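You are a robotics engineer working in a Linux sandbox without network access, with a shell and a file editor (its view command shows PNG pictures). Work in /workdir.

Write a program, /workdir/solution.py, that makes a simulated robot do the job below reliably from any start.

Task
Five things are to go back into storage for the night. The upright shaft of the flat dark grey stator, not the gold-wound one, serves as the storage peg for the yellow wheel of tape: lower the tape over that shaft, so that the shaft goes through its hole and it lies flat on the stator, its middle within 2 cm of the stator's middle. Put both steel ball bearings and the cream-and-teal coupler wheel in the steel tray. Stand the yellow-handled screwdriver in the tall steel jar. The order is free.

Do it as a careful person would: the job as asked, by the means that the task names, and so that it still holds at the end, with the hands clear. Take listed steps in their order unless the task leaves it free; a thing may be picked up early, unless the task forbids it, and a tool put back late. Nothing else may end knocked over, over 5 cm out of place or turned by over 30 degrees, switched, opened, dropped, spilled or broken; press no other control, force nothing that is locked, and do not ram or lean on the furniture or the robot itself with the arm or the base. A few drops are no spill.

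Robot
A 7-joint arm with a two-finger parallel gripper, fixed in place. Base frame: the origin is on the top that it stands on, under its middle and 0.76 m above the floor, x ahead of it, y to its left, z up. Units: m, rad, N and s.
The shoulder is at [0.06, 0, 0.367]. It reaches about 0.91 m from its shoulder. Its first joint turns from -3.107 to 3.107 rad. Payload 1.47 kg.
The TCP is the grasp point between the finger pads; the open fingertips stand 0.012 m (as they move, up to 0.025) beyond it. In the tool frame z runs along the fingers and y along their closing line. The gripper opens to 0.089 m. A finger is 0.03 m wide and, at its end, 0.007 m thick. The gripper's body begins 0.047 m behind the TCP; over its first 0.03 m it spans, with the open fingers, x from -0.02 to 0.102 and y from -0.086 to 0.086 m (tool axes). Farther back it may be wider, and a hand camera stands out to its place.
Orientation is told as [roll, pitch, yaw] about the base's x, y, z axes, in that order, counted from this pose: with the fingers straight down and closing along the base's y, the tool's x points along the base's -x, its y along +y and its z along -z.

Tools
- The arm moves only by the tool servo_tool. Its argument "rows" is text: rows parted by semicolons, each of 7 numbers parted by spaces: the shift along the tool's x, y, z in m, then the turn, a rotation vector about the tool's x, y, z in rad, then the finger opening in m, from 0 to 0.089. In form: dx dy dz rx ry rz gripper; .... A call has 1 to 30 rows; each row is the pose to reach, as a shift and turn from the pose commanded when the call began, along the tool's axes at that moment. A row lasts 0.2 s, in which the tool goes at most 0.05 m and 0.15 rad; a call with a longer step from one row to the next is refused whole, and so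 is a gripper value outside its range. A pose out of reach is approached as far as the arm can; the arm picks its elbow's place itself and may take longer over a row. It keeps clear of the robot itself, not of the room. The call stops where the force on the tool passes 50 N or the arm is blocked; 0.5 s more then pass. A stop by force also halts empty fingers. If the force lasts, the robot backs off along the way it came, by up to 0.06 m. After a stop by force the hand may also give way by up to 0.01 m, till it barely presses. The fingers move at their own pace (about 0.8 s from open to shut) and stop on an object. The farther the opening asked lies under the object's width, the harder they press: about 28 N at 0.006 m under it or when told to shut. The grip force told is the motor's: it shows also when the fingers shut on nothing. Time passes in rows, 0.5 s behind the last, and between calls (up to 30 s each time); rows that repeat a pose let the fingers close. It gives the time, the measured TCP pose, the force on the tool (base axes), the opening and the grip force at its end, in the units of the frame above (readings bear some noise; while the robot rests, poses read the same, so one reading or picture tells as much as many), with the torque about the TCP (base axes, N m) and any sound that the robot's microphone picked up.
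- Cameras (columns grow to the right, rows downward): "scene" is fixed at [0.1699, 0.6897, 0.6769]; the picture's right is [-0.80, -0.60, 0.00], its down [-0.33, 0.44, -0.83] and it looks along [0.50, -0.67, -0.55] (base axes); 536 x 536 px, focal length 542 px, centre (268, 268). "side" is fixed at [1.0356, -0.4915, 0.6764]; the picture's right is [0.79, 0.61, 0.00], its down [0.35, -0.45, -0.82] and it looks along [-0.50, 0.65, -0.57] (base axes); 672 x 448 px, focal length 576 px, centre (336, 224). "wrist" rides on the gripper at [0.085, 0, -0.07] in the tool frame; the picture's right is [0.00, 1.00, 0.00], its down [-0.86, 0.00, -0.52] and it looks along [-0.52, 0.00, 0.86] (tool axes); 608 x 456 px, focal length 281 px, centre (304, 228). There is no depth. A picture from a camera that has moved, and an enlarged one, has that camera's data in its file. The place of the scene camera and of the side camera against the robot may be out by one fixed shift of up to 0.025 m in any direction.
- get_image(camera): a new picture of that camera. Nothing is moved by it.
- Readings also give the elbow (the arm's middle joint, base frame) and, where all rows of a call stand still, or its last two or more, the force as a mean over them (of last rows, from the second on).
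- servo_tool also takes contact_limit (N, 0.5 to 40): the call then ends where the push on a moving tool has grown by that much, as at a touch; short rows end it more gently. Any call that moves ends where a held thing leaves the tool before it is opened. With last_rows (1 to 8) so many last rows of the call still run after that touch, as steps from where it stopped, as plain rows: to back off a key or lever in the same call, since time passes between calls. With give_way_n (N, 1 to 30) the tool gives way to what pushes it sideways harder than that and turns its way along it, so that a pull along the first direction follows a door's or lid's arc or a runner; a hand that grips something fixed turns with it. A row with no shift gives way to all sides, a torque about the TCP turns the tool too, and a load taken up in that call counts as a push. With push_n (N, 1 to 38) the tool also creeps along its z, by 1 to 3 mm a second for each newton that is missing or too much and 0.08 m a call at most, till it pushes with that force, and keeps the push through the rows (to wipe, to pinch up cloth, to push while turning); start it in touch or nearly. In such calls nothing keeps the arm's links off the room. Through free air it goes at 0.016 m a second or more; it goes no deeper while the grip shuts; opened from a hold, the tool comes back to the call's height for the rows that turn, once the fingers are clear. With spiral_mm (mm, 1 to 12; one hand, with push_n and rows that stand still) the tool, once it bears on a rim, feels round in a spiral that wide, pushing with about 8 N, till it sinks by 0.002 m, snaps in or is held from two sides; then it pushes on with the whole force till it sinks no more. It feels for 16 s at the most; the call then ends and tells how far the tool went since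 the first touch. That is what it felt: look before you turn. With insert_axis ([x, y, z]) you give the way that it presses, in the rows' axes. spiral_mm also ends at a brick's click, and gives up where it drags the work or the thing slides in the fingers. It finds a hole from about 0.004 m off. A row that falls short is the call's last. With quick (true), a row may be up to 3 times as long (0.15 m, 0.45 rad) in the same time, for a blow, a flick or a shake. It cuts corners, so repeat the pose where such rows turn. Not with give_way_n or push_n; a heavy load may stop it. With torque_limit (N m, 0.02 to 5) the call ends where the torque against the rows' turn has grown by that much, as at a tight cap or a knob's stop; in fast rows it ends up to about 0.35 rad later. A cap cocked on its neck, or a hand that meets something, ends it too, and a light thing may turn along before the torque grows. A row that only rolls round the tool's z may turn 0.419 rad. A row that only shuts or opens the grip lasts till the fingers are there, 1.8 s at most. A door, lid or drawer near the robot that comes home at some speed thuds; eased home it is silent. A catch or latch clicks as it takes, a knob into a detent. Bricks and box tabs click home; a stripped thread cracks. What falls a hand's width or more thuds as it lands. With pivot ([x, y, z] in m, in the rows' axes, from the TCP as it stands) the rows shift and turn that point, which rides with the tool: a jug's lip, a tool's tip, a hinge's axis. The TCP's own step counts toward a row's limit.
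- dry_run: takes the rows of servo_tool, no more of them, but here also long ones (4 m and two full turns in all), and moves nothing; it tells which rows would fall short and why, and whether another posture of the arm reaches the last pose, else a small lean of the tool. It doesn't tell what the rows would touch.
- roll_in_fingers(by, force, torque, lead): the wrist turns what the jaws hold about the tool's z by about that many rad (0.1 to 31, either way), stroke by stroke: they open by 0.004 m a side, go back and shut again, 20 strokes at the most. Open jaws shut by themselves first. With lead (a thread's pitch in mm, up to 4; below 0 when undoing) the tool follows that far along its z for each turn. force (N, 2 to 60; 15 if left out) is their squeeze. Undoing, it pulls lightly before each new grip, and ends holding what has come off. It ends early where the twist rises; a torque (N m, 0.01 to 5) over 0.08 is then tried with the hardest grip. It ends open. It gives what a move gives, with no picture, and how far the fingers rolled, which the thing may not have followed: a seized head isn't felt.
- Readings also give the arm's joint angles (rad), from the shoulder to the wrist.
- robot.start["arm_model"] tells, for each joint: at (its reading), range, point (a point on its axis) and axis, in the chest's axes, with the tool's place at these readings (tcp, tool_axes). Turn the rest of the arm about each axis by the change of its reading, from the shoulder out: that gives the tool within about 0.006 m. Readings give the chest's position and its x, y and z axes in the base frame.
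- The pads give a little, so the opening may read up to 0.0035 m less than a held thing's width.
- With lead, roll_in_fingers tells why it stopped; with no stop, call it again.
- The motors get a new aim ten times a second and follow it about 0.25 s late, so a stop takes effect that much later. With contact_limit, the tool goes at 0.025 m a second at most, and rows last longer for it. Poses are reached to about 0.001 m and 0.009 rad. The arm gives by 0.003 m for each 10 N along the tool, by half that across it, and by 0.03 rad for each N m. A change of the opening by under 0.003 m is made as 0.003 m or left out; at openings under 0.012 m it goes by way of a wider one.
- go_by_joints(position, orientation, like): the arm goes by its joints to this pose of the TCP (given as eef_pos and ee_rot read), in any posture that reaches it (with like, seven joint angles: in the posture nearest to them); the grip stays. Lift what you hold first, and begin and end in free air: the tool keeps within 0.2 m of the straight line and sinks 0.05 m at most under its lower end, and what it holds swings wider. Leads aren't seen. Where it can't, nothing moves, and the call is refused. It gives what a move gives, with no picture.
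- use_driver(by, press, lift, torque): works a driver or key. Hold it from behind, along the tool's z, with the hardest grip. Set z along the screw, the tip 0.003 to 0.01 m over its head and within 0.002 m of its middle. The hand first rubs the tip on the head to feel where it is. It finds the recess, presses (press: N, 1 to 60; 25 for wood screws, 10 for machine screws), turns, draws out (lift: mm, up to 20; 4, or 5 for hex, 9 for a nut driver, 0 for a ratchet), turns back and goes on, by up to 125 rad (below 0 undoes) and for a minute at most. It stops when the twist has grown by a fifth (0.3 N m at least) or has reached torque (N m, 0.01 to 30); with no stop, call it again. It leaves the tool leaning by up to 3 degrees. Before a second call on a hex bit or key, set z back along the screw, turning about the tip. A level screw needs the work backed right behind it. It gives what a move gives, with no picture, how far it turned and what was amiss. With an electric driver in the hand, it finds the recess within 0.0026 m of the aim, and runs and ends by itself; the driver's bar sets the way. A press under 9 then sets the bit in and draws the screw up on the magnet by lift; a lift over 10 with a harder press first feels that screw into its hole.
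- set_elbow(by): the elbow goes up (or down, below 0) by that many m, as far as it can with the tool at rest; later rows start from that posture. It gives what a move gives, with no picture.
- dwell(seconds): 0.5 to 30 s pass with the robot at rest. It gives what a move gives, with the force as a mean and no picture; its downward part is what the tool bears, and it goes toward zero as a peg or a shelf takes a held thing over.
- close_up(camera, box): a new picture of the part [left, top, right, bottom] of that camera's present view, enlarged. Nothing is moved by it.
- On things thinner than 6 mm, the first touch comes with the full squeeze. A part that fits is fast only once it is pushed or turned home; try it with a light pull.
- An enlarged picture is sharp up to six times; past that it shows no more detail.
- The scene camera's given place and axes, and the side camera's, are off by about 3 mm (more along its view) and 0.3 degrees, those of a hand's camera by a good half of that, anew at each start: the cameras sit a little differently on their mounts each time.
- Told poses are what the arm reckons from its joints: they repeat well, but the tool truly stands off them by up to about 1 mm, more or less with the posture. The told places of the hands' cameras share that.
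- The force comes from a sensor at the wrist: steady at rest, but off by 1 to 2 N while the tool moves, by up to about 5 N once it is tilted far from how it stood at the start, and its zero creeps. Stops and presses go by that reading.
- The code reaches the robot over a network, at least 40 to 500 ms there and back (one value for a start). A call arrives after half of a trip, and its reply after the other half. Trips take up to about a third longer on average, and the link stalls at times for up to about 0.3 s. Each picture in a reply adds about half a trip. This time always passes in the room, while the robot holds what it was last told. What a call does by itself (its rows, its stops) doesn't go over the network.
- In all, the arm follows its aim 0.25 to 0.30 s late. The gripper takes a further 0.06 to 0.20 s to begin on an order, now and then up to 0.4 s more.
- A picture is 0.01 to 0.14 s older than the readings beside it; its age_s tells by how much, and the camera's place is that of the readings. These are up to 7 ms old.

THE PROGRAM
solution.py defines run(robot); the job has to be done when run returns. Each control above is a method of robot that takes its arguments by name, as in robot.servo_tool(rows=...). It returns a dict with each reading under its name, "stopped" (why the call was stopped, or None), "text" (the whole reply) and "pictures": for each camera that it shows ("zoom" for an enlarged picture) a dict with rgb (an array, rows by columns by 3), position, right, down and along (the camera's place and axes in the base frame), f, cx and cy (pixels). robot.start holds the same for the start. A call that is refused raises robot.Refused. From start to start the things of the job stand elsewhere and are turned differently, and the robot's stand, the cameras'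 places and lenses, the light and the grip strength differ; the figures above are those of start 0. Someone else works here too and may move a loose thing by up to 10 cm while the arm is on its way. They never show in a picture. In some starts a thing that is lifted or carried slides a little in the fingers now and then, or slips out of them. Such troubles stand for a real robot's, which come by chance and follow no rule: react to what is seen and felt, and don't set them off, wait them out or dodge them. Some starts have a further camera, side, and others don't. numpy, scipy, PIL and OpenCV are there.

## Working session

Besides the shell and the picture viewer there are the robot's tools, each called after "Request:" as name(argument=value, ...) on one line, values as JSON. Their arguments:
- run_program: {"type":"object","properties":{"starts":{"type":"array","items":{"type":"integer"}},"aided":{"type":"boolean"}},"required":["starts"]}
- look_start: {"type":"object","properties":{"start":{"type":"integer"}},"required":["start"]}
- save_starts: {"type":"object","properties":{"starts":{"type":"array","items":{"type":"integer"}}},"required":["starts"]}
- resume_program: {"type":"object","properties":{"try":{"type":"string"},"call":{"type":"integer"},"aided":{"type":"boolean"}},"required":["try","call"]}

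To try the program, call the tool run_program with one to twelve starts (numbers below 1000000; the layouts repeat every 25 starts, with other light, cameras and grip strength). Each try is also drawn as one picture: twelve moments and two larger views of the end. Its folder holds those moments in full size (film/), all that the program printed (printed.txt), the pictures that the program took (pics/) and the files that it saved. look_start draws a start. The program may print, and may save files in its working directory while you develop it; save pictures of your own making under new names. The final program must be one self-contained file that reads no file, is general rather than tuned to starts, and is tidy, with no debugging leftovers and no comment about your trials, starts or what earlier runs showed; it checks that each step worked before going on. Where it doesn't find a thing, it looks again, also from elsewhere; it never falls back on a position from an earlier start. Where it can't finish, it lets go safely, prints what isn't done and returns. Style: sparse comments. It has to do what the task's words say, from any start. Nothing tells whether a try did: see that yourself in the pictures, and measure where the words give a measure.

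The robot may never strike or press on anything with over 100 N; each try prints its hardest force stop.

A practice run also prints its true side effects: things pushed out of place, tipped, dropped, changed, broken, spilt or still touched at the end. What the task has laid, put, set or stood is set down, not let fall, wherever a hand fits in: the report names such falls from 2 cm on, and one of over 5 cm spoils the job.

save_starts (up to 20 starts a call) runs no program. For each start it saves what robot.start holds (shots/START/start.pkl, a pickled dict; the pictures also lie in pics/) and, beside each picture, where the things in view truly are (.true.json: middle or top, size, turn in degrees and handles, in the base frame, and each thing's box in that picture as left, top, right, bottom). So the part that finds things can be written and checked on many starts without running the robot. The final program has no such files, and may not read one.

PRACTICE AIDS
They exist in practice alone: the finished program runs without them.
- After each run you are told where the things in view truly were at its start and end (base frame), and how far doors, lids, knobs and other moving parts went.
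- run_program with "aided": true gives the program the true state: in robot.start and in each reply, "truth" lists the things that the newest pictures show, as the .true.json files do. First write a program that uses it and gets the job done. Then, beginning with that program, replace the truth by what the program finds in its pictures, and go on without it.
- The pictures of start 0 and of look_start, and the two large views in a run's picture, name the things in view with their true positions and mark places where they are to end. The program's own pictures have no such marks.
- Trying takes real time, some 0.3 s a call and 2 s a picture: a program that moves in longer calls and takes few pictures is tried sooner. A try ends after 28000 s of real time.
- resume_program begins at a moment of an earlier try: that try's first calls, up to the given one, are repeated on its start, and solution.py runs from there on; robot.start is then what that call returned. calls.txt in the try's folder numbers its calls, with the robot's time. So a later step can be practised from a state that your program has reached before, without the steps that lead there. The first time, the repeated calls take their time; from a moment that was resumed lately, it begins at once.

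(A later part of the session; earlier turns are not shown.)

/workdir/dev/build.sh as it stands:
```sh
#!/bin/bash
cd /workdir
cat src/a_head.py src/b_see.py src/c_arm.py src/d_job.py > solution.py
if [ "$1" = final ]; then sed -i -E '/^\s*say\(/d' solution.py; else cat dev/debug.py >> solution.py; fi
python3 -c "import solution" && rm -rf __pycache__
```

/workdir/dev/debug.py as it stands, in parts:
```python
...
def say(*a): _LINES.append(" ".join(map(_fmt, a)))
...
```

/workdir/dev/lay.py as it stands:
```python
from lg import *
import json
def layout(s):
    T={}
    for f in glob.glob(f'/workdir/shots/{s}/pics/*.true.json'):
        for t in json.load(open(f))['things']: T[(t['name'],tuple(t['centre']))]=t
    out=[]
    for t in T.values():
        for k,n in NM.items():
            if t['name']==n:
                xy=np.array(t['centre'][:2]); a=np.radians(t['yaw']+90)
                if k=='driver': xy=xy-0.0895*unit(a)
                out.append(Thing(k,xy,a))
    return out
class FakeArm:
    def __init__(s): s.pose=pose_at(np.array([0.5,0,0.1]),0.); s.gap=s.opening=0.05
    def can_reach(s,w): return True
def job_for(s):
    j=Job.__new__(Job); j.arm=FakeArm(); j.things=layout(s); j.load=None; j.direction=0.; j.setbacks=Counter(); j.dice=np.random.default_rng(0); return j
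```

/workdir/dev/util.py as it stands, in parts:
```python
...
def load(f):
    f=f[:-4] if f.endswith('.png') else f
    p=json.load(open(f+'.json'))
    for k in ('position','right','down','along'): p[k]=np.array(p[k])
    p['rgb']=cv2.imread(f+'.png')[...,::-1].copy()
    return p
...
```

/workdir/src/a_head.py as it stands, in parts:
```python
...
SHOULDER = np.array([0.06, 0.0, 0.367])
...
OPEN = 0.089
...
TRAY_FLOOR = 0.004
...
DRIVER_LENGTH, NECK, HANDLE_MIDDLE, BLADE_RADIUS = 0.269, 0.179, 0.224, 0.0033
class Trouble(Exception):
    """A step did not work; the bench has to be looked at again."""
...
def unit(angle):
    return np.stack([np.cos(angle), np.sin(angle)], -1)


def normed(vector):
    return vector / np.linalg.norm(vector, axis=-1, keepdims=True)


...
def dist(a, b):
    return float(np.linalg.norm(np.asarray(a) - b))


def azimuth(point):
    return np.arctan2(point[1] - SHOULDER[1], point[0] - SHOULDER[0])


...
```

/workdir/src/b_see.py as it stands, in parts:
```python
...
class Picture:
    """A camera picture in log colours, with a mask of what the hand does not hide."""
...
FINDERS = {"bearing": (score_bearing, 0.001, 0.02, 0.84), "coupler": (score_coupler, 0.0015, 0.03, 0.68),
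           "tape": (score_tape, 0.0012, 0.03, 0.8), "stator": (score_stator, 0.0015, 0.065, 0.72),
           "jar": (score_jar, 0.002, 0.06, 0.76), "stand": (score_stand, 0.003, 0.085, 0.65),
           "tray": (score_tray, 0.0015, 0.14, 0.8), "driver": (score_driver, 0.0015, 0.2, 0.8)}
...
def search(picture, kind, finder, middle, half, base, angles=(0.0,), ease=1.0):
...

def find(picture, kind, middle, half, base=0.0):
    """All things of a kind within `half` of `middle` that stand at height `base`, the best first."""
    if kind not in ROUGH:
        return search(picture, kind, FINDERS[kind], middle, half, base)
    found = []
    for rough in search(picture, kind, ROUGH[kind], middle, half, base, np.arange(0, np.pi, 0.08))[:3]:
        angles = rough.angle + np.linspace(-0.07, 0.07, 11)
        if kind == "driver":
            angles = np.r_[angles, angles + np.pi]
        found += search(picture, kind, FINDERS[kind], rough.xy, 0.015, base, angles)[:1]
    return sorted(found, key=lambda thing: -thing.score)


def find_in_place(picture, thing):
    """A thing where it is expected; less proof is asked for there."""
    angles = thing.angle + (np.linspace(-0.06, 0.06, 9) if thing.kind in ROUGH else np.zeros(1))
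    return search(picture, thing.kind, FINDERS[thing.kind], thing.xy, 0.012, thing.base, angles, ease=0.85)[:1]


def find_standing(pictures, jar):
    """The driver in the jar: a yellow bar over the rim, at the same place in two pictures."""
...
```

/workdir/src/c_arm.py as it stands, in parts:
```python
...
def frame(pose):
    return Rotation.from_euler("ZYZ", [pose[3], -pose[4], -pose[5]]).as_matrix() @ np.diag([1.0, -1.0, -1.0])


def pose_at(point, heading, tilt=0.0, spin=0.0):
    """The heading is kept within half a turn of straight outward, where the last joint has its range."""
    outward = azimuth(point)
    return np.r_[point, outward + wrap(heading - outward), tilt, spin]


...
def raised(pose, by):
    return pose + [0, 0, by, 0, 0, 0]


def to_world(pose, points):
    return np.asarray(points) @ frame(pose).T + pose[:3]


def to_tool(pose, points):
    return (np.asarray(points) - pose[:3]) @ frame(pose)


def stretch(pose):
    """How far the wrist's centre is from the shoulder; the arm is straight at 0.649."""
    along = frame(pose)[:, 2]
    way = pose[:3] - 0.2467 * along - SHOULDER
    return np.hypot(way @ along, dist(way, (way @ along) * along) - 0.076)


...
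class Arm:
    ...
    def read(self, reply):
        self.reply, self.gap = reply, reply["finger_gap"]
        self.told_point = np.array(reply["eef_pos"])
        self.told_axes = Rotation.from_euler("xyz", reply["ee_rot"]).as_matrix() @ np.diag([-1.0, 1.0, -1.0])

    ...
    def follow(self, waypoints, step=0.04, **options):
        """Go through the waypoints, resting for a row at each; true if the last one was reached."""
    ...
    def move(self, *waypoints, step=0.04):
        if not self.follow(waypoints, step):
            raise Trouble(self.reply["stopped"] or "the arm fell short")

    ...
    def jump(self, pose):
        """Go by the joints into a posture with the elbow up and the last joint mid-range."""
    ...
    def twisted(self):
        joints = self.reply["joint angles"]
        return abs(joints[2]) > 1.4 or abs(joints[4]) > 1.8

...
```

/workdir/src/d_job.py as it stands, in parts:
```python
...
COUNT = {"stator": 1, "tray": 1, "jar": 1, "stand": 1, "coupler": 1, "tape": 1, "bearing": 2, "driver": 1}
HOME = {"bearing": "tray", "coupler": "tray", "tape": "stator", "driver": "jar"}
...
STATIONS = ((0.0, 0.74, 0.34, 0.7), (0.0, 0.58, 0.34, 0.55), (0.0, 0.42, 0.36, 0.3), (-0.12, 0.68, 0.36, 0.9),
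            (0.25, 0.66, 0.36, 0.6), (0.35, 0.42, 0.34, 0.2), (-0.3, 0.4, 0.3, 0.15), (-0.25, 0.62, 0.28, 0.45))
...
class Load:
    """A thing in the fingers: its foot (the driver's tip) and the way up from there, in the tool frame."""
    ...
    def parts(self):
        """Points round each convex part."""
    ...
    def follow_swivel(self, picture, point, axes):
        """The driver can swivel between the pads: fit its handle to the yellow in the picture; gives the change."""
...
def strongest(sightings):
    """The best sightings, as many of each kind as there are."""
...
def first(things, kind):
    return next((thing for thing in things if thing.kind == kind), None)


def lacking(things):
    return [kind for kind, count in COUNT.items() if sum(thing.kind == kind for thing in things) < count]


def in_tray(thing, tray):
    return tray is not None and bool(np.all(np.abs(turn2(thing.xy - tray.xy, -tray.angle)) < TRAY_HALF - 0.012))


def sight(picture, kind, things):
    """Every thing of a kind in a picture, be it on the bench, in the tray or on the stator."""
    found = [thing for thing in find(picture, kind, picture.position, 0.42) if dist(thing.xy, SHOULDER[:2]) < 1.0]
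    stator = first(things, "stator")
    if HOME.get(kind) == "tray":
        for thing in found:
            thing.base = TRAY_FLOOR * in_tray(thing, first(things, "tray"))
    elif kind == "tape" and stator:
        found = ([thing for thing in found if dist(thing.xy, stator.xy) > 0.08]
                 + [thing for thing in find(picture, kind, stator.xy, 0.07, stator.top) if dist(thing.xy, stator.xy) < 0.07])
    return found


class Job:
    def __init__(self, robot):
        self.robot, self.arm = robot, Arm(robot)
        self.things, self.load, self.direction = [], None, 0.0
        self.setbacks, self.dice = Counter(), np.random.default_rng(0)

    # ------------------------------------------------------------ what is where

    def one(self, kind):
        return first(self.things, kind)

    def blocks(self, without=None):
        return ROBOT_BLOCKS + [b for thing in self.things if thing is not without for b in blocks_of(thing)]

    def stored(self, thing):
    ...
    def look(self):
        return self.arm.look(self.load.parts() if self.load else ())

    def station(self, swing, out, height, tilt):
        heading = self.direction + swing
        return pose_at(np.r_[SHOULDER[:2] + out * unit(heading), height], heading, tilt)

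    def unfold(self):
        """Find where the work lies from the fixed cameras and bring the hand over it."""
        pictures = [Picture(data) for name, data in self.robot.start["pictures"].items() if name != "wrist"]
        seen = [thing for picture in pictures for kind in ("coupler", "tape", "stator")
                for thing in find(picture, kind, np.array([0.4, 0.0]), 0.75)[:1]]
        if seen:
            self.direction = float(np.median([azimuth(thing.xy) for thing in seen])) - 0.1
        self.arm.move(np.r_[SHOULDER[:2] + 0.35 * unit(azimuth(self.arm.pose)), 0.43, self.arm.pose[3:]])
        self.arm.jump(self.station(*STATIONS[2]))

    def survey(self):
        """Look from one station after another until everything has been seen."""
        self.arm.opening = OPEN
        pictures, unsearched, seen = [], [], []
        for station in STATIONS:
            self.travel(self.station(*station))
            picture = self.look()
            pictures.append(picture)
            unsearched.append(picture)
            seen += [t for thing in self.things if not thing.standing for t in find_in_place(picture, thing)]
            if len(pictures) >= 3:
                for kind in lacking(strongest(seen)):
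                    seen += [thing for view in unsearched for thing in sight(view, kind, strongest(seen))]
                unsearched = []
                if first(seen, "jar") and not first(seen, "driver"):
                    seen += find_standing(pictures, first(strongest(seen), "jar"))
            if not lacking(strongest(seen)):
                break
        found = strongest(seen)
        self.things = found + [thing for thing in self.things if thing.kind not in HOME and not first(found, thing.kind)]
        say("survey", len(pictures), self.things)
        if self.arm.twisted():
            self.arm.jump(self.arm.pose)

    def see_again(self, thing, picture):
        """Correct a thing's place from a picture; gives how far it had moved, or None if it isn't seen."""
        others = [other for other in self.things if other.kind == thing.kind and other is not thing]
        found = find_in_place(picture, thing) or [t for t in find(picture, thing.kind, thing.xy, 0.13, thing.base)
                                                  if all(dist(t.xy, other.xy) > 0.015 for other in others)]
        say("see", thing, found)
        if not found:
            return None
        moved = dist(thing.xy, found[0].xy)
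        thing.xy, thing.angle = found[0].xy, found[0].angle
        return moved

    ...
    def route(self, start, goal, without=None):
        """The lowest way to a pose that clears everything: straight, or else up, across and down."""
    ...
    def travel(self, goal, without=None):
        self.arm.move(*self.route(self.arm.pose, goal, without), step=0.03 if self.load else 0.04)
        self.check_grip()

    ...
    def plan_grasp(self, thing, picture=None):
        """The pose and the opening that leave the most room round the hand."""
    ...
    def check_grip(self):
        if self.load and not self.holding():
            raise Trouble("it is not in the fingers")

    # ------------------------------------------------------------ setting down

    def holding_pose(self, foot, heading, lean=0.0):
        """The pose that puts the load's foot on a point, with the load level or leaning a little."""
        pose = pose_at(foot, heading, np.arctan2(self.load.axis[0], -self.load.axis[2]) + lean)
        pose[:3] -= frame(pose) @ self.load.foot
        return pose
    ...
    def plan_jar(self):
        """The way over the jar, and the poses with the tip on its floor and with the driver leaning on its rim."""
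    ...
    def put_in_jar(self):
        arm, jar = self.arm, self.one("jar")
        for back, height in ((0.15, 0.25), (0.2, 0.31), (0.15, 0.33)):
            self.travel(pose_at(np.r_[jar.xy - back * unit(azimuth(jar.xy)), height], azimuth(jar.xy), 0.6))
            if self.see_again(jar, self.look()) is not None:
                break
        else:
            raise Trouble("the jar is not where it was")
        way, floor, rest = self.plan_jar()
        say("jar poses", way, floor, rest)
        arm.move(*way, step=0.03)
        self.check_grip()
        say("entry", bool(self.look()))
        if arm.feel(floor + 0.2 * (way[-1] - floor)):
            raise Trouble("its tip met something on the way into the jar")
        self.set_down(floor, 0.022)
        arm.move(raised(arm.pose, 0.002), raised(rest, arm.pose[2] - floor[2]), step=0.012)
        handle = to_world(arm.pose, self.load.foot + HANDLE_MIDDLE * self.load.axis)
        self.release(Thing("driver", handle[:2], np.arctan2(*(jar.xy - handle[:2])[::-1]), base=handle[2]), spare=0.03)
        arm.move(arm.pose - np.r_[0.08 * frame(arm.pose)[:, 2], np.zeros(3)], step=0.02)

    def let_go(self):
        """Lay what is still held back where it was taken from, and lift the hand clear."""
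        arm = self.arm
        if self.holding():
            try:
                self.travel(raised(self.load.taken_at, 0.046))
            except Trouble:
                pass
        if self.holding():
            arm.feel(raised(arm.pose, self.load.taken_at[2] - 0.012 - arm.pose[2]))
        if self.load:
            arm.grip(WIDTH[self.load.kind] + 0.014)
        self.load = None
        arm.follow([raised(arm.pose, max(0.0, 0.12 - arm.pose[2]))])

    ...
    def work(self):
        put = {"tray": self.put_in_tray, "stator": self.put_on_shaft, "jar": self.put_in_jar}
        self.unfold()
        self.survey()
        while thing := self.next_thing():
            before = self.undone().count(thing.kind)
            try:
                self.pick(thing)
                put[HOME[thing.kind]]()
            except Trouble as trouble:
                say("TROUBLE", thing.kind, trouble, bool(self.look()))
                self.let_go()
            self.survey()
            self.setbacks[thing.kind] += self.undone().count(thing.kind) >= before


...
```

```bash
cd /workdir; python3 - <<'EOF'
p='src/d_job.py'; s=open(p).read()
def rep(a,b):
    global s
    assert s.count(a)==1,(s.count(a),a)
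    s=s.replace(a,b)
a=s.index("def sight(picture"); b=s.index("class Job:")
s=s[:a]+'''def sight(picture, kind, things):
    """Every thing of a kind in a picture, be it on the bench, in the tray or on the stator."""
    found = [thing for thing in find(picture, kind, picture.position, 0.42) if dist(thing.xy, SHOULDER[:2]) < 1.0]
    home = first(things, HOME.get(kind))
    if home and home.kind == "tray":
        found = ([thing for thing in found if not in_tray(thing, home)]
                 + [thing for thing in find(picture, kind, home.xy, 0.13, TRAY_FLOOR, 0.75) if in_tray(thing, home)])
    elif home and home.kind == "stator":
        found = ([thing for thing in found if dist(thing.xy, home.xy) > 0.08]
                 + [thing for thing in find(picture, kind, home.xy, 0.07, home.top) if dist(thing.xy, home.xy) < 0.07])
    return found


def middle_direction(things):
    azimuths = [azimuth(thing.xy) for thing in things]
    return (min(azimuths) + max(azimuths)) / 2


def viewpoint(thing, back, height, swing=0.0):
    """A pose from which the thing shows above the fingers in the picture."""
    far, heading = dist(thing.xy, SHOULDER[:2]), azimuth(thing.xy) + swing
    out = max(far - back, 0.45)
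    tilt = 0.3 + np.arctan2(far - out, height + 0.1 - thing.top)
    return pose_at(np.r_[SHOULDER[:2] + out * unit(heading), height], heading, tilt)


'''+s[b:]
a=s.index("    def unfold(self):"); b=s.index("    def see_again(")
s=s[:a]+'''    def unfold(self):
        """Find where the work lies, first by the fixed cameras, and bring the hand over it."""
        arm = self.arm
        pictures = [Picture(data) for name, data in self.robot.start["pictures"].items() if name != "wrist"]
        seen = [thing for picture in pictures for kind in ("coupler", "tape", "stator")
                for thing in find(picture, kind, np.array([0.4, 0.0]), 0.75)[:1]]
        if seen:
            self.direction = float(np.median([azimuth(thing.xy) for thing in seen]))
        arm.move(np.r_[SHOULDER[:2] + 0.35 * unit(azimuth(arm.pose)), 0.43, arm.pose[3:]])
        if not arm.jump(self.station(*STATIONS[2])):
            self.travel(self.station(*STATIONS[2]))
        picture = self.look()
        seen = strongest([thing for kind in COUNT for thing in sight(picture, kind, [])])
        if seen:
            self.direction = middle_direction(seen)

    def viewpoints(self, seen):
        """Over the bench, then over the home of whatever is still missing, then from the sides."""
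        yield from (self.station(*station) for station in STATIONS[:3])
        for kind, aim in product(HOME, ((0.12, 0.34, 0.08), (0.2, 0.32, -0.08))):
            home = first(strongest(seen), HOME[kind])
            if home and kind in lacking(strongest(seen)):
                yield viewpoint(home, *aim)
        yield from (self.station(*station) for station in STATIONS[3:])

    def survey(self):
        """Look from one place after another until everything has been seen."""
        arm, pictures, unsearched, seen = self.arm, [], [], []
        arm.opening = OPEN
        for pose in self.viewpoints(seen):
            if not arm.follow(self.route(arm.pose, pose)) and not arm.reply["stopped"] and arm.pose[2] > 0.26:
                arm.jump(pose)
            picture = self.look()
            pictures.append(picture)
            unsearched.append(picture)
            seen += [t for thing in self.things if not thing.standing for t in find_in_place(picture, thing)]
            if len(pictures) >= 3:
                for kind in lacking(strongest(seen)):
                    seen += [thing for view in unsearched for thing in sight(view, kind, strongest(seen))]
                unsearched = []
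                if first(seen, "jar") and not first(seen, "driver"):
                    seen += find_standing(pictures, first(strongest(seen), "jar"))
            if not lacking(strongest(seen)):
                break
        found = strongest(seen)
        self.things = found + [thing for thing in self.things if thing.kind not in HOME and not first(found, thing.kind)]
        if self.things:
            self.direction = middle_direction(self.things)
        say("survey", len(pictures), self.direction, self.things)
        if arm.twisted():
            arm.jump(arm.pose)

'''+s[b:]
rep('''        for back, height in ((0.15, 0.25), (0.2, 0.31), (0.15, 0.33)):
            self.travel(pose_at(np.r_[jar.xy - back * unit(azimuth(jar.xy)), height], azimuth(jar.xy), 0.6))
            if self.see_again(jar, self.look()) is not None:
                break
        else:
            raise Trouble("the jar is not where it was")
        way, floor, rest = self.plan_jar()
        say("jar poses", way, floor, rest)
        arm.move(*way, step=0.03)
        self.check_grip()
        say("entry", bool(self.look()))
''','''        arm.move(raised(arm.pose, 0.14), step=0.03)
        self.check_swivel(self.look())
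        for aim in ((0.17, 0.39), (0.22, 0.4, 0.1), (0.22, 0.4, -0.1)):
            self.travel(viewpoint(jar, *aim))
            picture = self.look()
            self.check_swivel(picture)
            if self.see_again(jar, picture) is not None:
                break
        else:
            raise Trouble("the jar is not where it was")
        for _ in range(3):
            way, floor, rest = self.plan_jar()
            say("jar poses", way, floor, rest)
            arm.move(*way, step=0.03)
            if self.check_swivel(self.look()) < 0.07:
                break
''')
rep('''            raise Trouble("it is not in the fingers")
''','''            raise Trouble("it is not in the fingers")

    def check_swivel(self, picture):
        self.check_grip()
        change = self.load.follow_swivel(picture, self.arm.told_point, self.arm.told_axes)
        say("swivel", change, self.load.foot, self.load.axis)
        return change
''')
rep('''            try:
                self.travel(raised(self.load.taken_at, 0.046))
''','''            lowest = to_world(self.load.taken_at, np.concatenate(self.load.parts()))[:, 2].min()
            try:
                self.travel(raised(self.load.taken_at, 0.046 - lowest))
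''')
rep('''        self.survey()
        while thing''','''        self.survey()
        if lacking(self.things):
            self.survey()
        while thing''')
open(p,'w').write(s)
p='src/b_see.py'; s=open(p).read()
rep('''def find(picture, kind, middle, half, base=0.0):''','''def find(picture, kind, middle, half, base=0.0, ease=1.0):''')
rep('''        return search(picture, kind, FINDERS[kind], middle, half, base)
''','''        return search(picture, kind, FINDERS[kind], middle, half, base, ease=ease)
''')
rep('''    """A thing where it is expected; less proof is asked for there."""
''','''    """A thing where it is expected; less proof is asked for there, and least against the tray's shiny floor."""
    ease = 0.56 if thing.base == TRAY_FLOOR else 0.85
''')
rep("angles, ease=0.85)[:1]","angles, ease)[:1]")
open(p,'w').write(s)
EOF
cd dev; cat > t10.py <<'EOF'
from lay import *
for s in range(25):
    j=job_for(s); th=j.one('driver'); out=[]
    if th is None or j.one('jar') is None: print(s,'-'); continue
    pose,op=j.plan_grasp(th); j.things.remove(th)
    foot=np.r_[th.xy+HANDLE_MIDDLE*unit(th.angle),BLADE_RADIUS]; axis=normed(np.r_[th.xy,th.top]-foot)
    v=viewpoint(j.one('jar'),0.17,0.39)
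    for sw in (0,0.2,0.4,0.6,0.8):
        L=Load('driver',to_tool(pose,foot)*[1,0,1],normed(axis@frame(pose)*[1,0,1]),pose)
        pv=L.foot+HANDLE_MIDDLE*L.axis; L.axis=Rotation.from_rotvec([0,sw,0]).apply(L.axis); L.foot=pv-HANDLE_MIDDLE*L.axis
        j.load=L; j.arm.pose=v
        try:
            w,f,r=j.plan_jar(); out.append('h%.1f t%.2f s%.2f st%.3f'%(f[3]-azimuth(f),f[4],f[5],max(map(stretch,[w[-1],f,r]))))
        except Trouble as e: out.append('FAIL')
    print(s,'r%.2f'%dist(j.one('jar').xy,SHOULDER[:2]),'v t%.2f st%.2f'%(v[4],stretch(v)),' | '.join(out))
EOF
python3 t10.py
```

```text
0 r0.86 v t0.73 st0.50 h0.0 t1.16 s0.38 st0.589 | h0.0 t0.98 s0.43 st0.586 | h0.0 t0.80 s0.50 st0.602 | h-0.2 t0.63 s0.62 st0.614 | FAIL
1 r0.80 v t0.73 st0.44 h0.0 t1.16 s0.38 st0.527 | h0.0 t0.98 s0.43 st0.522 | h0.0 t0.80 s0.50 st0.540 | h-0.0 t0.63 s0.62 st0.561 | h0.0 t0.48 s0.84 st0.586
2 r0.79 v t0.73 st0.43 h0.0 t1.16 s0.38 st0.523 | h0.0 t0.98 s0.43 st0.518 | h0.0 t0.80 s0.50 st0.536 | h-0.0 t0.63 s0.62 st0.557 | h0.0 t0.48 s0.84 st0.582
3 r0.82 v t0.73 st0.45 h0.0 t1.16 s0.38 st0.545 | h0.0 t0.98 s0.43 st0.541 | h0.0 t0.80 s0.50 st0.558 | h-0.0 t0.63 s0.62 st0.579 | h0.0 t0.48 s0.84 st0.604
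4 r0.83 v t0.73 st0.46 h0.0 t1.16 s0.38 st0.554 | h0.0 t0.98 s0.43 st0.550 | h0.0 t0.80 s0.50 st0.567 | h-0.0 t0.63 s0.62 st0.587 | h-0.1 t0.48 s0.84 st0.607
5 r0.80 v t0.73 st0.44 h0.0 t1.16 s0.38 st0.533 | h0.0 t0.98 s0.43 st0.529 | h0.0 t0.80 s0.50 st0.546 | h-0.0 t0.63 s0.62 st0.567 | h0.0 t0.48 s0.84 st0.591
6 r0.85 v t0.73 st0.48 h0.0 t1.16 s0.38 st0.576 | h0.0 t0.98 s0.43 st0.573 | h0.0 t0.80 s0.50 st0.590 | h-0.0 t0.63 s0.62 st0.610 | h-0.2 t0.48 s0.84 st0.626
7 r0.88 v t0.73 st0.51 h0.0 t1.16 s0.38 st0.606 | h0.0 t0.98 s0.43 st0.603 | h-0.1 t0.80 s0.50 st0.612 | h-0.2 t0.63 s0.62 st0.631 | FAIL
8 r0.84 v t0.73 st0.48 h0.0 t1.16 s0.38 st0.570 | h0.0 t0.98 s0.43 st0.567 | h0.0 t0.80 s0.50 st0.583 | h-0.0 t0.63 s0.62 st0.604 | h-0.2 t0.48 s0.84 st0.620
9 r0.79 v t0.73 st0.43 h0.0 t1.16 s0.38 st0.523 | h0.0 t0.98 s0.43 st0.518 | h0.0 t0.80 s0.50 st0.536 | h-0.0 t0.63 s0.62 st0.557 | h0.0 t0.48 s0.84 st0.582
10 r0.83 v t0.73 st0.46 h0.0 t1.16 s0.38 st0.555 | h0.0 t0.98 s0.43 st0.552 | h0.0 t0.80 s0.50 st0.568 | h-0.0 t0.63 s0.62 st0.589 | h-0.1 t0.48 s0.84 st0.608
11 r0.76 v t0.73 st0.40 h0.0 t1.16 s0.38 st0.487 | h0.0 t0.98 s0.43 st0.482 | h0.0 t0.80 s0.50 st0.500 | h-0.0 t0.63 s0.62 st0.522 | h0.0 t0.48 s0.84 st0.547
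12 r0.79 v t0.73 st0.43 h0.0 t1.16 s0.38 st0.522 | h0.0 t0.98 s0.43 st0.518 | h0.0 t0.80 s0.50 st0.535 | h-0.0 t0.63 s0.62 st0.556 | h0.0 t0.48 s0.84 st0.581
13 r0.80 v t0.73 st0.44 h0.0 t1.16 s0.38 st0.531 | h0.0 t0.98 s0.43 st0.527 | h0.0 t0.80 s0.50 st0.545 | h-0.0 t0.63 s0.62 st0.566 | h0.0 t0.48 s0.84 st0.590
14 r0.72 v t0.73 st0.36 h0.0 t1.16 s0.38 st0.449 | h0.0 t0.98 s0.43 st0.443 | h0.0 t0.80 s0.50 st0.462 | h-0.0 t0.63 s0.62 st0.485 | h0.0 t0.48 s0.84 st0.510
15 r0.83 v t0.73 st0.47 h0.0 t1.16 s0.38 st0.559 | h0.0 t0.98 s0.43 st0.556 | h0.0 t0.80 s0.50 st0.572 | h-0.0 t0.63 s0.62 st0.593 | h-0.1 t0.48 s0.84 st0.612
16 r0.82 v t0.73 st0.45 h0.0 t1.16 s0.38 st0.545 | h0.0 t0.98 s0.43 st0.541 | h0.0 t0.80 s0.50 st0.558 | h-0.0 t0.63 s0.62 st0.579 | h0.0 t0.48 s0.84 st0.604
17 r0.83 v t0.73 st0.46 h0.0 t1.16 s0.38 st0.553 | h0.0 t0.98 s0.43 st0.549 | h0.0 t0.80 s0.50 st0.566 | h-0.0 t0.63 s0.62 st0.587 | h0.0 t0.48 s0.84 st0.611
18 r0.81 v t0.73 st0.44 h0.0 t1.16 s0.38 st0.536 | h0.0 t0.98 s0.43 st0.532 | h0.0 t0.80 s0.50 st0.549 | h-0.0 t0.63 s0.62 st0.570 | h0.0 t0.48 s0.84 st0.594
19 r0.77 v t0.73 st0.41 h0.0 t1.16 s0.38 st0.502 | h0.0 t0.98 s0.43 st0.497 | h0.0 t0.80 s0.50 st0.515 | h-0.0 t0.63 s0.62 st0.536 | h0.0 t0.48 s0.84 st0.561
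20 r0.81 v t0.73 st0.45 h0.0 t1.16 s0.38 st0.541 | h0.0 t0.98 s0.43 st0.537 | h0.0 t0.80 s0.50 st0.554 | h-0.0 t0.63 s0.62 st0.575 | h0.0 t0.48 s0.84 st0.599
21 r0.87 v t0.73 st0.50 h0.0 t1.16 s0.38 st0.593 | h0.0 t0.98 s0.43 st0.590 | h0.0 t0.80 s0.50 st0.607 | h-0.2 t0.63 s0.62 st0.618 | FAIL
22 r0.80 v t0.73 st0.44 h0.0 t1.16 s0.38 st0.533 | h0.0 t0.98 s0.43 st0.529 | h0.0 t0.80 s0.50 st0.546 | h-0.0 t0.63 s0.62 st0.567 | h0.0 t0.48 s0.84 st0.591
23 r0.82 v t0.73 st0.46 h0.0 t1.16 s0.38 st0.551 | h0.0 t0.98 s0.43 st0.547 | h0.0 t0.80 s0.50 st0.564 | h-0.0 t0.63 s0.62 st0.585 | h0.0 t0.48 s0.84 st0.609
24 r0.79 v t0.73 st0.43 h0.0 t1.16 s0.38 st0.523 | h0.0 t0.98 s0.43 st0.518 | h0.0 t0.80 s0.50 st0.536 | h-0.0 t0.63 s0.62 st0.557 | h0.0 t0.48 s0.84 st0.582
```

```bash
cd /workdir; dev/build.sh
```

```text
(no output)
```

Request:
run_program(starts=[12,10,14,15,16,17], aided=true)

```text
start 12: the program ran to its end; ended at 288 s after 132 calls; force stops 0; side effects: none; picture: runs/013_start12/film.png
truly, at the start (base frame, m): insulating tape roll middle [0.261, -0.423, 0.009], turned -134.0 degrees; half-stripped stator middle [0.477, -0.145, 0.013], turned -37.0 degrees; ball bearing middle [0.487, -0.324, 0.005], turned 47.0 degrees; steel parts tray middle [0.412, -0.514, 0.018], turned -120.0 degrees; ball bearing middle [0.272, -0.044, 0.005], turned -148.0 degrees; mixer coupler middle [0.192, -0.378, 0.013], turned -49.0 degrees; yellow screwdriver middle [0.191, -0.21, 0.008], turned 25.0 degrees; steel mixer jar middle [0.683, -0.491, 0.061], turned -55.0 degrees; blue pipe stand middle [0.653, -0.245, 0.048], turned -45.0 degrees; split pin packet middle [0.618, 0.123, 0.278], turned -25.0 degrees; 130 mm rewound stator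 middle [0.54, 0.21, 0.338], turned -45.0 degrees; 130 mm burnt stator middle [0.54, 0.21, 0.312], turned 1.0 degrees; 130 mm old stator middle [0.54, 0.21, 0.287], turned -35.0 degrees; 124 mm rewound stator middle [0.63, 0.114, 0.263], turned -45.0 degrees; 130 mm old stator middle [0.54, 0.21, 0.262], turned -178.0 degrees; 124 mm burnt stator middle [0.629, 0.115, 0.237], turned -61.0 degrees
truly, at the end (base frame, m): insulating tape roll middle [0.474, -0.146, 0.034], turned -136.0 degrees; half-stripped stator middle [0.477, -0.145, 0.013], turned -37.0 degrees; ball bearing middle [0.357, -0.511, 0.009], turned 54.0 degrees; steel parts tray middle [0.412, -0.514, 0.018], turned -120.0 degrees; ball bearing middle [0.424, -0.495, 0.009], turned -151.0 degrees; mixer coupler middle [0.446, -0.555, 0.017], turned -56.0 degrees; yellow screwdriver middle [0.647, -0.51, 0.114], turned 40.0 degrees; steel mixer jar middle [0.683, -0.491, 0.061], turned -55.0 degrees; blue pipe stand middle [0.653, -0.245, 0.048], turned -45.0 degrees; test probe middle [0.307, -0.14, 0.003], turned 45.0 degrees; test probe middle [0.326, -0.131, 0.003], turned 45.0 degrees; stator shaft middle [0.477, -0.145, 0.046], slid to 0.0 (shut 0.0, open 0.01); 128 mm rewound stator middle [0.657, -0.241, 0.131], turned -45.0 degrees
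truly, parts that move: stator shaft slides from 0 (shut) to 10 (open) mm: 0 at the start, 0 to 0 on the way, 0 at the end; blue motor shaft turns from 0 (shut) to 360 (open) degrees: -0 at the start, -0 to -0 on the way, -0 at the end; sound bar power key slides from 0 (shut) to 2 (open) mm: -0 at the start, -0 to -0 on the way, -0 at the end; brown motor shaft turns from 0 (shut) to 360 (open) degrees: -0 at the start, -0 to -0 on the way, -0 at the end
TROUBLE bearing it is not in the fingers True

start 10: the program ran to its end; ended at 236 s after 110 calls; force stops 0; side effects: none; picture: runs/013_start10/film.png
truly, at the start (base frame, m): insulating tape roll middle [0.628, 0.173, 0.009], turned 106.0 degrees; half-stripped stator middle [0.49, 0.284, 0.013], turned 8.0 degrees; ball bearing middle [0.408, -0.062, 0.005], turned 38.0 degrees; steel parts tray middle [0.839, 0.004, 0.018], turned -91.0 degrees; ball bearing middle [0.363, 0.127, 0.005], turned -125.0 degrees; mixer coupler middle [0.518, -0.014, 0.013], turned -158.0 degrees; yellow screwdriver middle [0.333, 0.036, 0.008], turned 70.0 degrees; steel mixer jar middle [0.869, 0.174, 0.061], turned 53.0 degrees; blue pipe stand middle [0.685, 0.338, 0.048], turned 0.0 degrees; test probe middle [0.366, 0.168, 0.003], turned 90.0 degrees
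truly, at the end (base frame, m): insulating tape roll middle [0.491, 0.285, 0.034], turned 122.0 degrees; half-stripped stator middle [0.49, 0.284, 0.013], turned 8.0 degrees; ball bearing middle [0.823, 0.03, 0.009], turned 22.0 degrees; steel parts tray middle [0.839, 0.004, 0.018], turned -91.0 degrees; ball bearing middle [0.783, -0.005, 0.009], turned -126.0 degrees; mixer coupler middle [0.881, -0.004, 0.017], turned -157.0 degrees; yellow screwdriver middle [0.861, 0.135, 0.112], turned 104.0 degrees; steel mixer jar middle [0.869, 0.174, 0.061], turned 53.0 degrees; blue pipe stand middle [0.685, 0.338, 0.048], turned 0.0 degrees; 128 mm rewound stator middle [0.685, 0.344, 0.131], turned 0.0 degrees; rotor shell middle [0.685, 0.344, 0.12], turned 0.0 degrees; blue motor shaft middle [0.549, 0.415, 0.077], turned to -0.0 degrees (shut 0.0, open 360.0); 124 mm rewound stator middle [0.415, 0.576, 0.263], turned 0.0 degrees; split pin packet middle [0.4, 0.574, 0.278], turned 20.0 degrees; 124 mm burnt stator middle [0.414, 0.576, 0.237], turned -17.0 degrees; brown motor shaft middle [0.666, 0.535, 0.08], turned to -0.0 degrees (shut 0.0, open 360.0)
truly, parts that move: stator shaft slides from 0 (shut) to 10 (open) mm: 0 at the start, 0 to 0 on the way, 0 at the end; blue motor shaft turns from 0 (shut) to 360 (open) degrees: -0 at the start, -0 to -0 on the way, -0 at the end; brown motor shaft turns from 0 (shut) to 360 (open) degrees: -0 at the start, -0 to -0 on the way, -0 at the end

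start 14: the program ran to its end; ended at 278 s after 134 calls; force stops 0; side effects: none; picture: runs/013_start14/film.png
truly, at the start (base frame, m): insulating tape roll middle [0.613, 0.08, 0.009], turned 21.0 degrees; half-stripped stator middle [0.54, 0.284, 0.013], turned 8.0 degrees; ball bearing middle [0.582, 0.158, 0.005], turned 169.0 degrees; steel parts tray middle [0.77, -0.01, 0.018], turned 90.0 degrees; ball bearing middle [0.29, 0.151, 0.005], turned 55.0 degrees; mixer coupler middle [0.529, -0.085, 0.013], turned -81.0 degrees; yellow screwdriver middle [0.383, 0.036, 0.008], turned 70.0 degrees; steel mixer jar middle [0.761, 0.154, 0.062], turned 108.0 degrees; blue pipe stand middle [0.735, 0.338, 0.048], turned 0.0 degrees; test probe middle [0.416, 0.168, 0.003], turned 90.0 degrees; test probe middle [0.423, 0.188, 0.003], turned 90.0 degrees; test lead middle [0.36, 0.288, 0.028]; test lead middle [0.369, 0.298, 0.03]; stator shaft middle [0.54, 0.284, 0.046], slid to 0.0 (shut 0.0, open 0.01); sound bar power key middle [0.273, 0.341, 0.05], slid to -0.0 (shut 0.0, open 0.002); slot paper offcut middle [0.291, 0.268, 0.0], its own corners [[0.28, 0.248, 0.0], [0.312, 0.276, 0.0], [0.301, 0.288, 0.0], [0.27, 0.26, 0.0]], 100% lying open
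truly, at the end (base frame, m): insulating tape roll middle [0.541, 0.283, 0.034], turned 21.0 degrees; half-stripped stator middle [0.54, 0.284, 0.013], turned 8.0 degrees; ball bearing middle [0.719, -0.021, 0.009], turned -173.0 degrees; steel parts tray middle [0.77, -0.01, 0.018], turned 90.0 degrees; ball bearing middle [0.759, 0.013, 0.009], turned 68.0 degrees; mixer coupler middle [0.816, -0.031, 0.017], turned -70.0 degrees; yellow screwdriver middle [0.754, 0.113, 0.113], turned 38.0 degrees; steel mixer jar middle [0.762, 0.154, 0.062], turned 108.0 degrees; blue pipe stand middle [0.735, 0.338, 0.048], turned 0.0 degrees; 128 mm rewound stator middle [0.735, 0.344, 0.131], turned 0.0 degrees; rotor shell middle [0.735, 0.344, 0.12], turned 0.0 degrees; blue motor shaft middle [0.599, 0.415, 0.077], turned to -0.0 degrees (shut 0.0, open 360.0); stator shaft middle [0.54, 0.284, 0.046], slid to -0.0 (shut 0.0, open 0.01); 124 mm rewound stator middle [0.465, 0.576, 0.263], turned 0.0 degrees; split pin packet middle [0.45, 0.574, 0.278], turned 20.0 degrees; 124 mm burnt stator middle [0.464, 0.576, 0.237], turned -17.0 degrees
truly, parts that move: stator shaft slides from 0 (shut) to 10 (open) mm: 0 at the start, 0 to 0 on the way, -0 at the end; sound bar power key slides from 0 (shut) to 2 (open) mm: -0 at the start, -0 to -0 on the way, -0 at the end; blue motor shaft turns from 0 (shut) to 360 (open) degrees: -0 at the start, -0 to -0 on the way, -0 at the end
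TROUBLE bearing stopped in row 4: the held thing left the tool; the commanded pose is now the measured one True

start 15: the program ran to its end; ended at 190 s after 101 calls; force stops 0; side effects: none; picture: runs/013_start15/film.png
truly, at the start (base frame, m): insulating tape roll middle [0.718, 0.069, 0.009], turned 76.0 degrees; half-stripped stator middle [0.594, 0.182, 0.013], turned 180.0 degrees; ball bearing middle [0.733, 0.18, 0.005], turned 78.0 degrees; steel parts tray middle [0.82, -0.06, 0.018], turned 90.0 degrees; ball bearing middle [0.624, -0.017, 0.005], turned 113.0 degrees; mixer coupler middle [0.611, -0.108, 0.013], turned 109.0 degrees; yellow screwdriver middle [0.433, -0.014, 0.008], turned 70.0 degrees; steel mixer jar middle [0.886, 0.096, 0.061], turned -98.0 degrees; blue pipe stand middle [0.785, 0.288, 0.048], turned 0.0 degrees; test probe middle [0.466, 0.118, 0.003], turned 90.0 degrees; test probe middle [0.473, 0.138, 0.003], turned 90.0 degrees; stator shaft middle [0.594, 0.182, 0.046], slid to 0.0 (shut 0.0, open 0.01)
truly, at the end (base frame, m): insulating tape roll middle [0.594, 0.182, 0.034], turned 77.0 degrees; half-stripped stator middle [0.594, 0.182, 0.013], turned 180.0 degrees; ball bearing middle [0.782, -0.082, 0.009], turned 62.0 degrees; steel parts tray middle [0.82, -0.06, 0.018], turned 90.0 degrees; ball bearing middle [0.756, -0.031, 0.009], turned 111.0 degrees; mixer coupler middle [0.844, -0.047, 0.017], turned 110.0 degrees; yellow screwdriver middle [0.878, 0.057, 0.112], turned 119.0 degrees; steel mixer jar middle [0.886, 0.096, 0.061], turned -98.0 degrees; blue pipe stand middle [0.785, 0.288, 0.048], turned 0.0 degrees; stator shaft middle [0.594, 0.182, 0.046], slid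 to 0.0 (shut 0.0, open 0.01); test probe middle [0.466, 0.118, 0.003], turned 90.0 degrees; test probe middle [0.473, 0.138, 0.003], turned 90.0 degrees; test lead middle [0.41, 0.238, 0.028]; test lead middle [0.419, 0.248, 0.03]; slot paper offcut middle [0.341, 0.218, 0.0], its own corners [[0.33, 0.198, 0.0], [0.362, 0.226, 0.0], [0.351, 0.238, 0.0], [0.32, 0.21, 0.0]], 100% lying open; sound bar power key middle [0.323, 0.291, 0.05], slid to -0.0 (shut 0.0, open 0.002)
truly, parts that move: stator shaft slides from 0 (shut) to 10 (open) mm: 0 at the start, 0 to 0 on the way, 0 at the end; sound bar power key slides from 0 (shut) to 2 (open) mm: -0 at the start, -0 to -0 on the way, -0 at the end; blue motor shaft turns from 0 (shut) to 360 (open) degrees: -0 at the start, -0 to -0 on the way, -0 at the end

start 16: the program ran to its end; ended at 229 s after 114 calls; force stops 0; side effects: none; picture: runs/013_start16/film.png
truly, at the start (base frame, m): insulating tape roll middle [0.742, 0.149, 0.009], turned -60.0 degrees; half-stripped stator middle [0.49, 0.284, 0.013], turned 8.0 degrees; ball bearing middle [0.608, 0.162, 0.005], turned -62.0 degrees; steel parts tray middle [0.719, -0.021, 0.018], turned 84.0 degrees; ball bearing middle [0.273, 0.199, 0.005], turned 57.0 degrees; mixer coupler middle [0.528, -0.025, 0.013], turned 100.0 degrees; yellow screwdriver middle [0.333, 0.036, 0.008], turned 70.0 degrees; steel mixer jar middle [0.854, 0.193, 0.061], turned -2.0 degrees; blue pipe stand middle [0.685, 0.338, 0.048], turned 0.0 degrees; 130 mm rewound stator middle [0.284, 0.58, 0.338], turned 0.0 degrees; 130 mm burnt stator middle [0.284, 0.58, 0.312], turned 46.0 degrees; 130 mm old stator middle [0.283, 0.581, 0.287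], turned 10.0 degrees; 130 mm old stator middle [0.283, 0.58, 0.262], turned -133.0 degrees; 130 mm burnt stator middle [0.282, 0.58, 0.237], turned 94.0 degrees; 110 mm eight-pole stator middle [0.148, 0.563, 0.289], turned 0.0 degrees; 110 mm old stator middle [0.148, 0.562, 0.262], turned 29.0 degrees
truly, at the end (base frame, m): insulating tape roll middle [0.49, 0.282, 0.034], turned -58.0 degrees; half-stripped stator middle [0.49, 0.284, 0.013], turned 8.0 degrees; ball bearing middle [0.667, -0.018, 0.009], turned -61.0 degrees; steel parts tray middle [0.719, -0.021, 0.018], turned 84.0 degrees; ball bearing middle [0.731, -0.035, 0.009], turned 56.0 degrees; mixer coupler middle [0.766, 0.001, 0.017], turned -179.0 degrees; yellow screwdriver middle [0.849, 0.153, 0.114], turned 77.0 degrees; steel mixer jar middle [0.854, 0.193, 0.061], turned -2.0 degrees; blue pipe stand middle [0.685, 0.338, 0.048], turned 0.0 degrees; 128 mm rewound stator middle [0.685, 0.344, 0.131], turned 0.0 degrees; rotor shell middle [0.685, 0.344, 0.12], turned 0.0 degrees; blue motor shaft middle [0.549, 0.415, 0.077], turned to -0.0 degrees (shut 0.0, open 360.0); stator shaft middle [0.49, 0.284, 0.046], slid to 0.0 (shut 0.0, open 0.01); 124 mm rewound stator middle [0.415, 0.576, 0.263], turned 0.0 degrees; brown motor shaft middle [0.666, 0.535, 0.08], turned to -0.0 degrees (shut 0.0, open 360.0); split pin packet middle [0.4, 0.574, 0.278], turned 20.0 degrees
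truly, parts that move: stator shaft slides from 0 (shut) to 10 (open) mm: 0 at the start, 0 to 0 on the way, 0 at the end; blue motor shaft turns from 0 (shut) to 360 (open) degrees: -0 at the start, -0 to -0 on the way, -0 at the end; brown motor shaft turns from 0 (shut) to 360 (open) degrees: -0 at the start, -0 to -0 on the way, -0 at the end; sound bar power key slides from 0 (shut) to 2 (open) mm: -0 at the start, -0 to -0 on the way, -0 at the end

start 17: the program ran to its end; ended at 384 s after 219 calls; force stops 0; side effects: none; picture: runs/013_start17/film.png
truly, at the start (base frame, m): insulating tape roll middle [0.593, -0.075, 0.009], turned -16.0 degrees; half-stripped stator middle [0.54, 0.234, 0.013], turned 8.0 degrees; ball bearing middle [0.509, 0.097, 0.005], turned 121.0 degrees; steel parts tray middle [0.77, -0.06, 0.018], turned 90.0 degrees; ball bearing middle [0.668, 0.116, 0.005], turned 76.0 degrees; mixer coupler middle [0.603, 0.0, 0.013], turned -82.0 degrees; yellow screwdriver middle [0.383, -0.014, 0.008], turned 70.0 degrees; steel mixer jar middle [0.878, 0.108, 0.061], turned 35.0 degrees; blue pipe stand middle [0.735, 0.288, 0.048], turned 0.0 degrees
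truly, at the end (base frame, m): insulating tape roll middle [0.541, 0.235, 0.034], turned -16.0 degrees; half-stripped stator middle [0.54, 0.234, 0.013], turned 8.0 degrees; ball bearing middle [0.782, -0.083, 0.009], turned 113.0 degrees; steel parts tray middle [0.77, -0.06, 0.018], turned 90.0 degrees; ball bearing middle [0.728, -0.045, 0.009], turned 82.0 degrees; mixer coupler middle [0.804, -0.038, 0.017], turned -81.0 degrees; yellow screwdriver middle [0.872, 0.068, 0.114], turned 84.0 degrees; steel mixer jar middle [0.878, 0.108, 0.061], turned 35.0 degrees; blue pipe stand middle [0.735, 0.288, 0.048], turned 0.0 degrees; 128 mm rewound stator middle [0.735, 0.294, 0.131], turned 0.0 degrees; rotor shell middle [0.735, 0.294, 0.12], turned 0.0 degrees; blue motor shaft middle [0.599, 0.365, 0.077], turned to -0.0 degrees (shut 0.0, open 360.0); 124 mm rewound stator middle [0.465, 0.526, 0.263], turned 0.0 degrees; stator shaft middle [0.54, 0.234, 0.046], slid to 0.0 (shut 0.0, open 0.01); split pin packet middle [0.45, 0.524, 0.278], turned 20.0 degrees; 124 mm burnt stator middle [0.464, 0.526, 0.237], turned -17.0 degrees
truly, parts that move: stator shaft slides from 0 (shut) to 10 (open) mm: 0 at the start, 0 to 0 on the way, 0 at the end; blue motor shaft turns from 0 (shut) to 360 (open) degrees: -0 at the start, -0 to -0 on the way, -0 at the end
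Not done: the screwdriver was not seen at its place at the jar.
TROUBLE bearing stopped in row 6: the held thing left the tool; the commanded pose is now the measured one True
TROUBLE bearing it is not in the fingers True
TROUBLE driver stopped in row 7: the held thing left the tool; the commanded pose is now the measured one True
TROUBLE driver there is no room to grip it True
TROUBLE driver there is no room to grip it True
TROUBLE driver there is no room to grip it True
TROUBLE driver there is no room to grip it True
```

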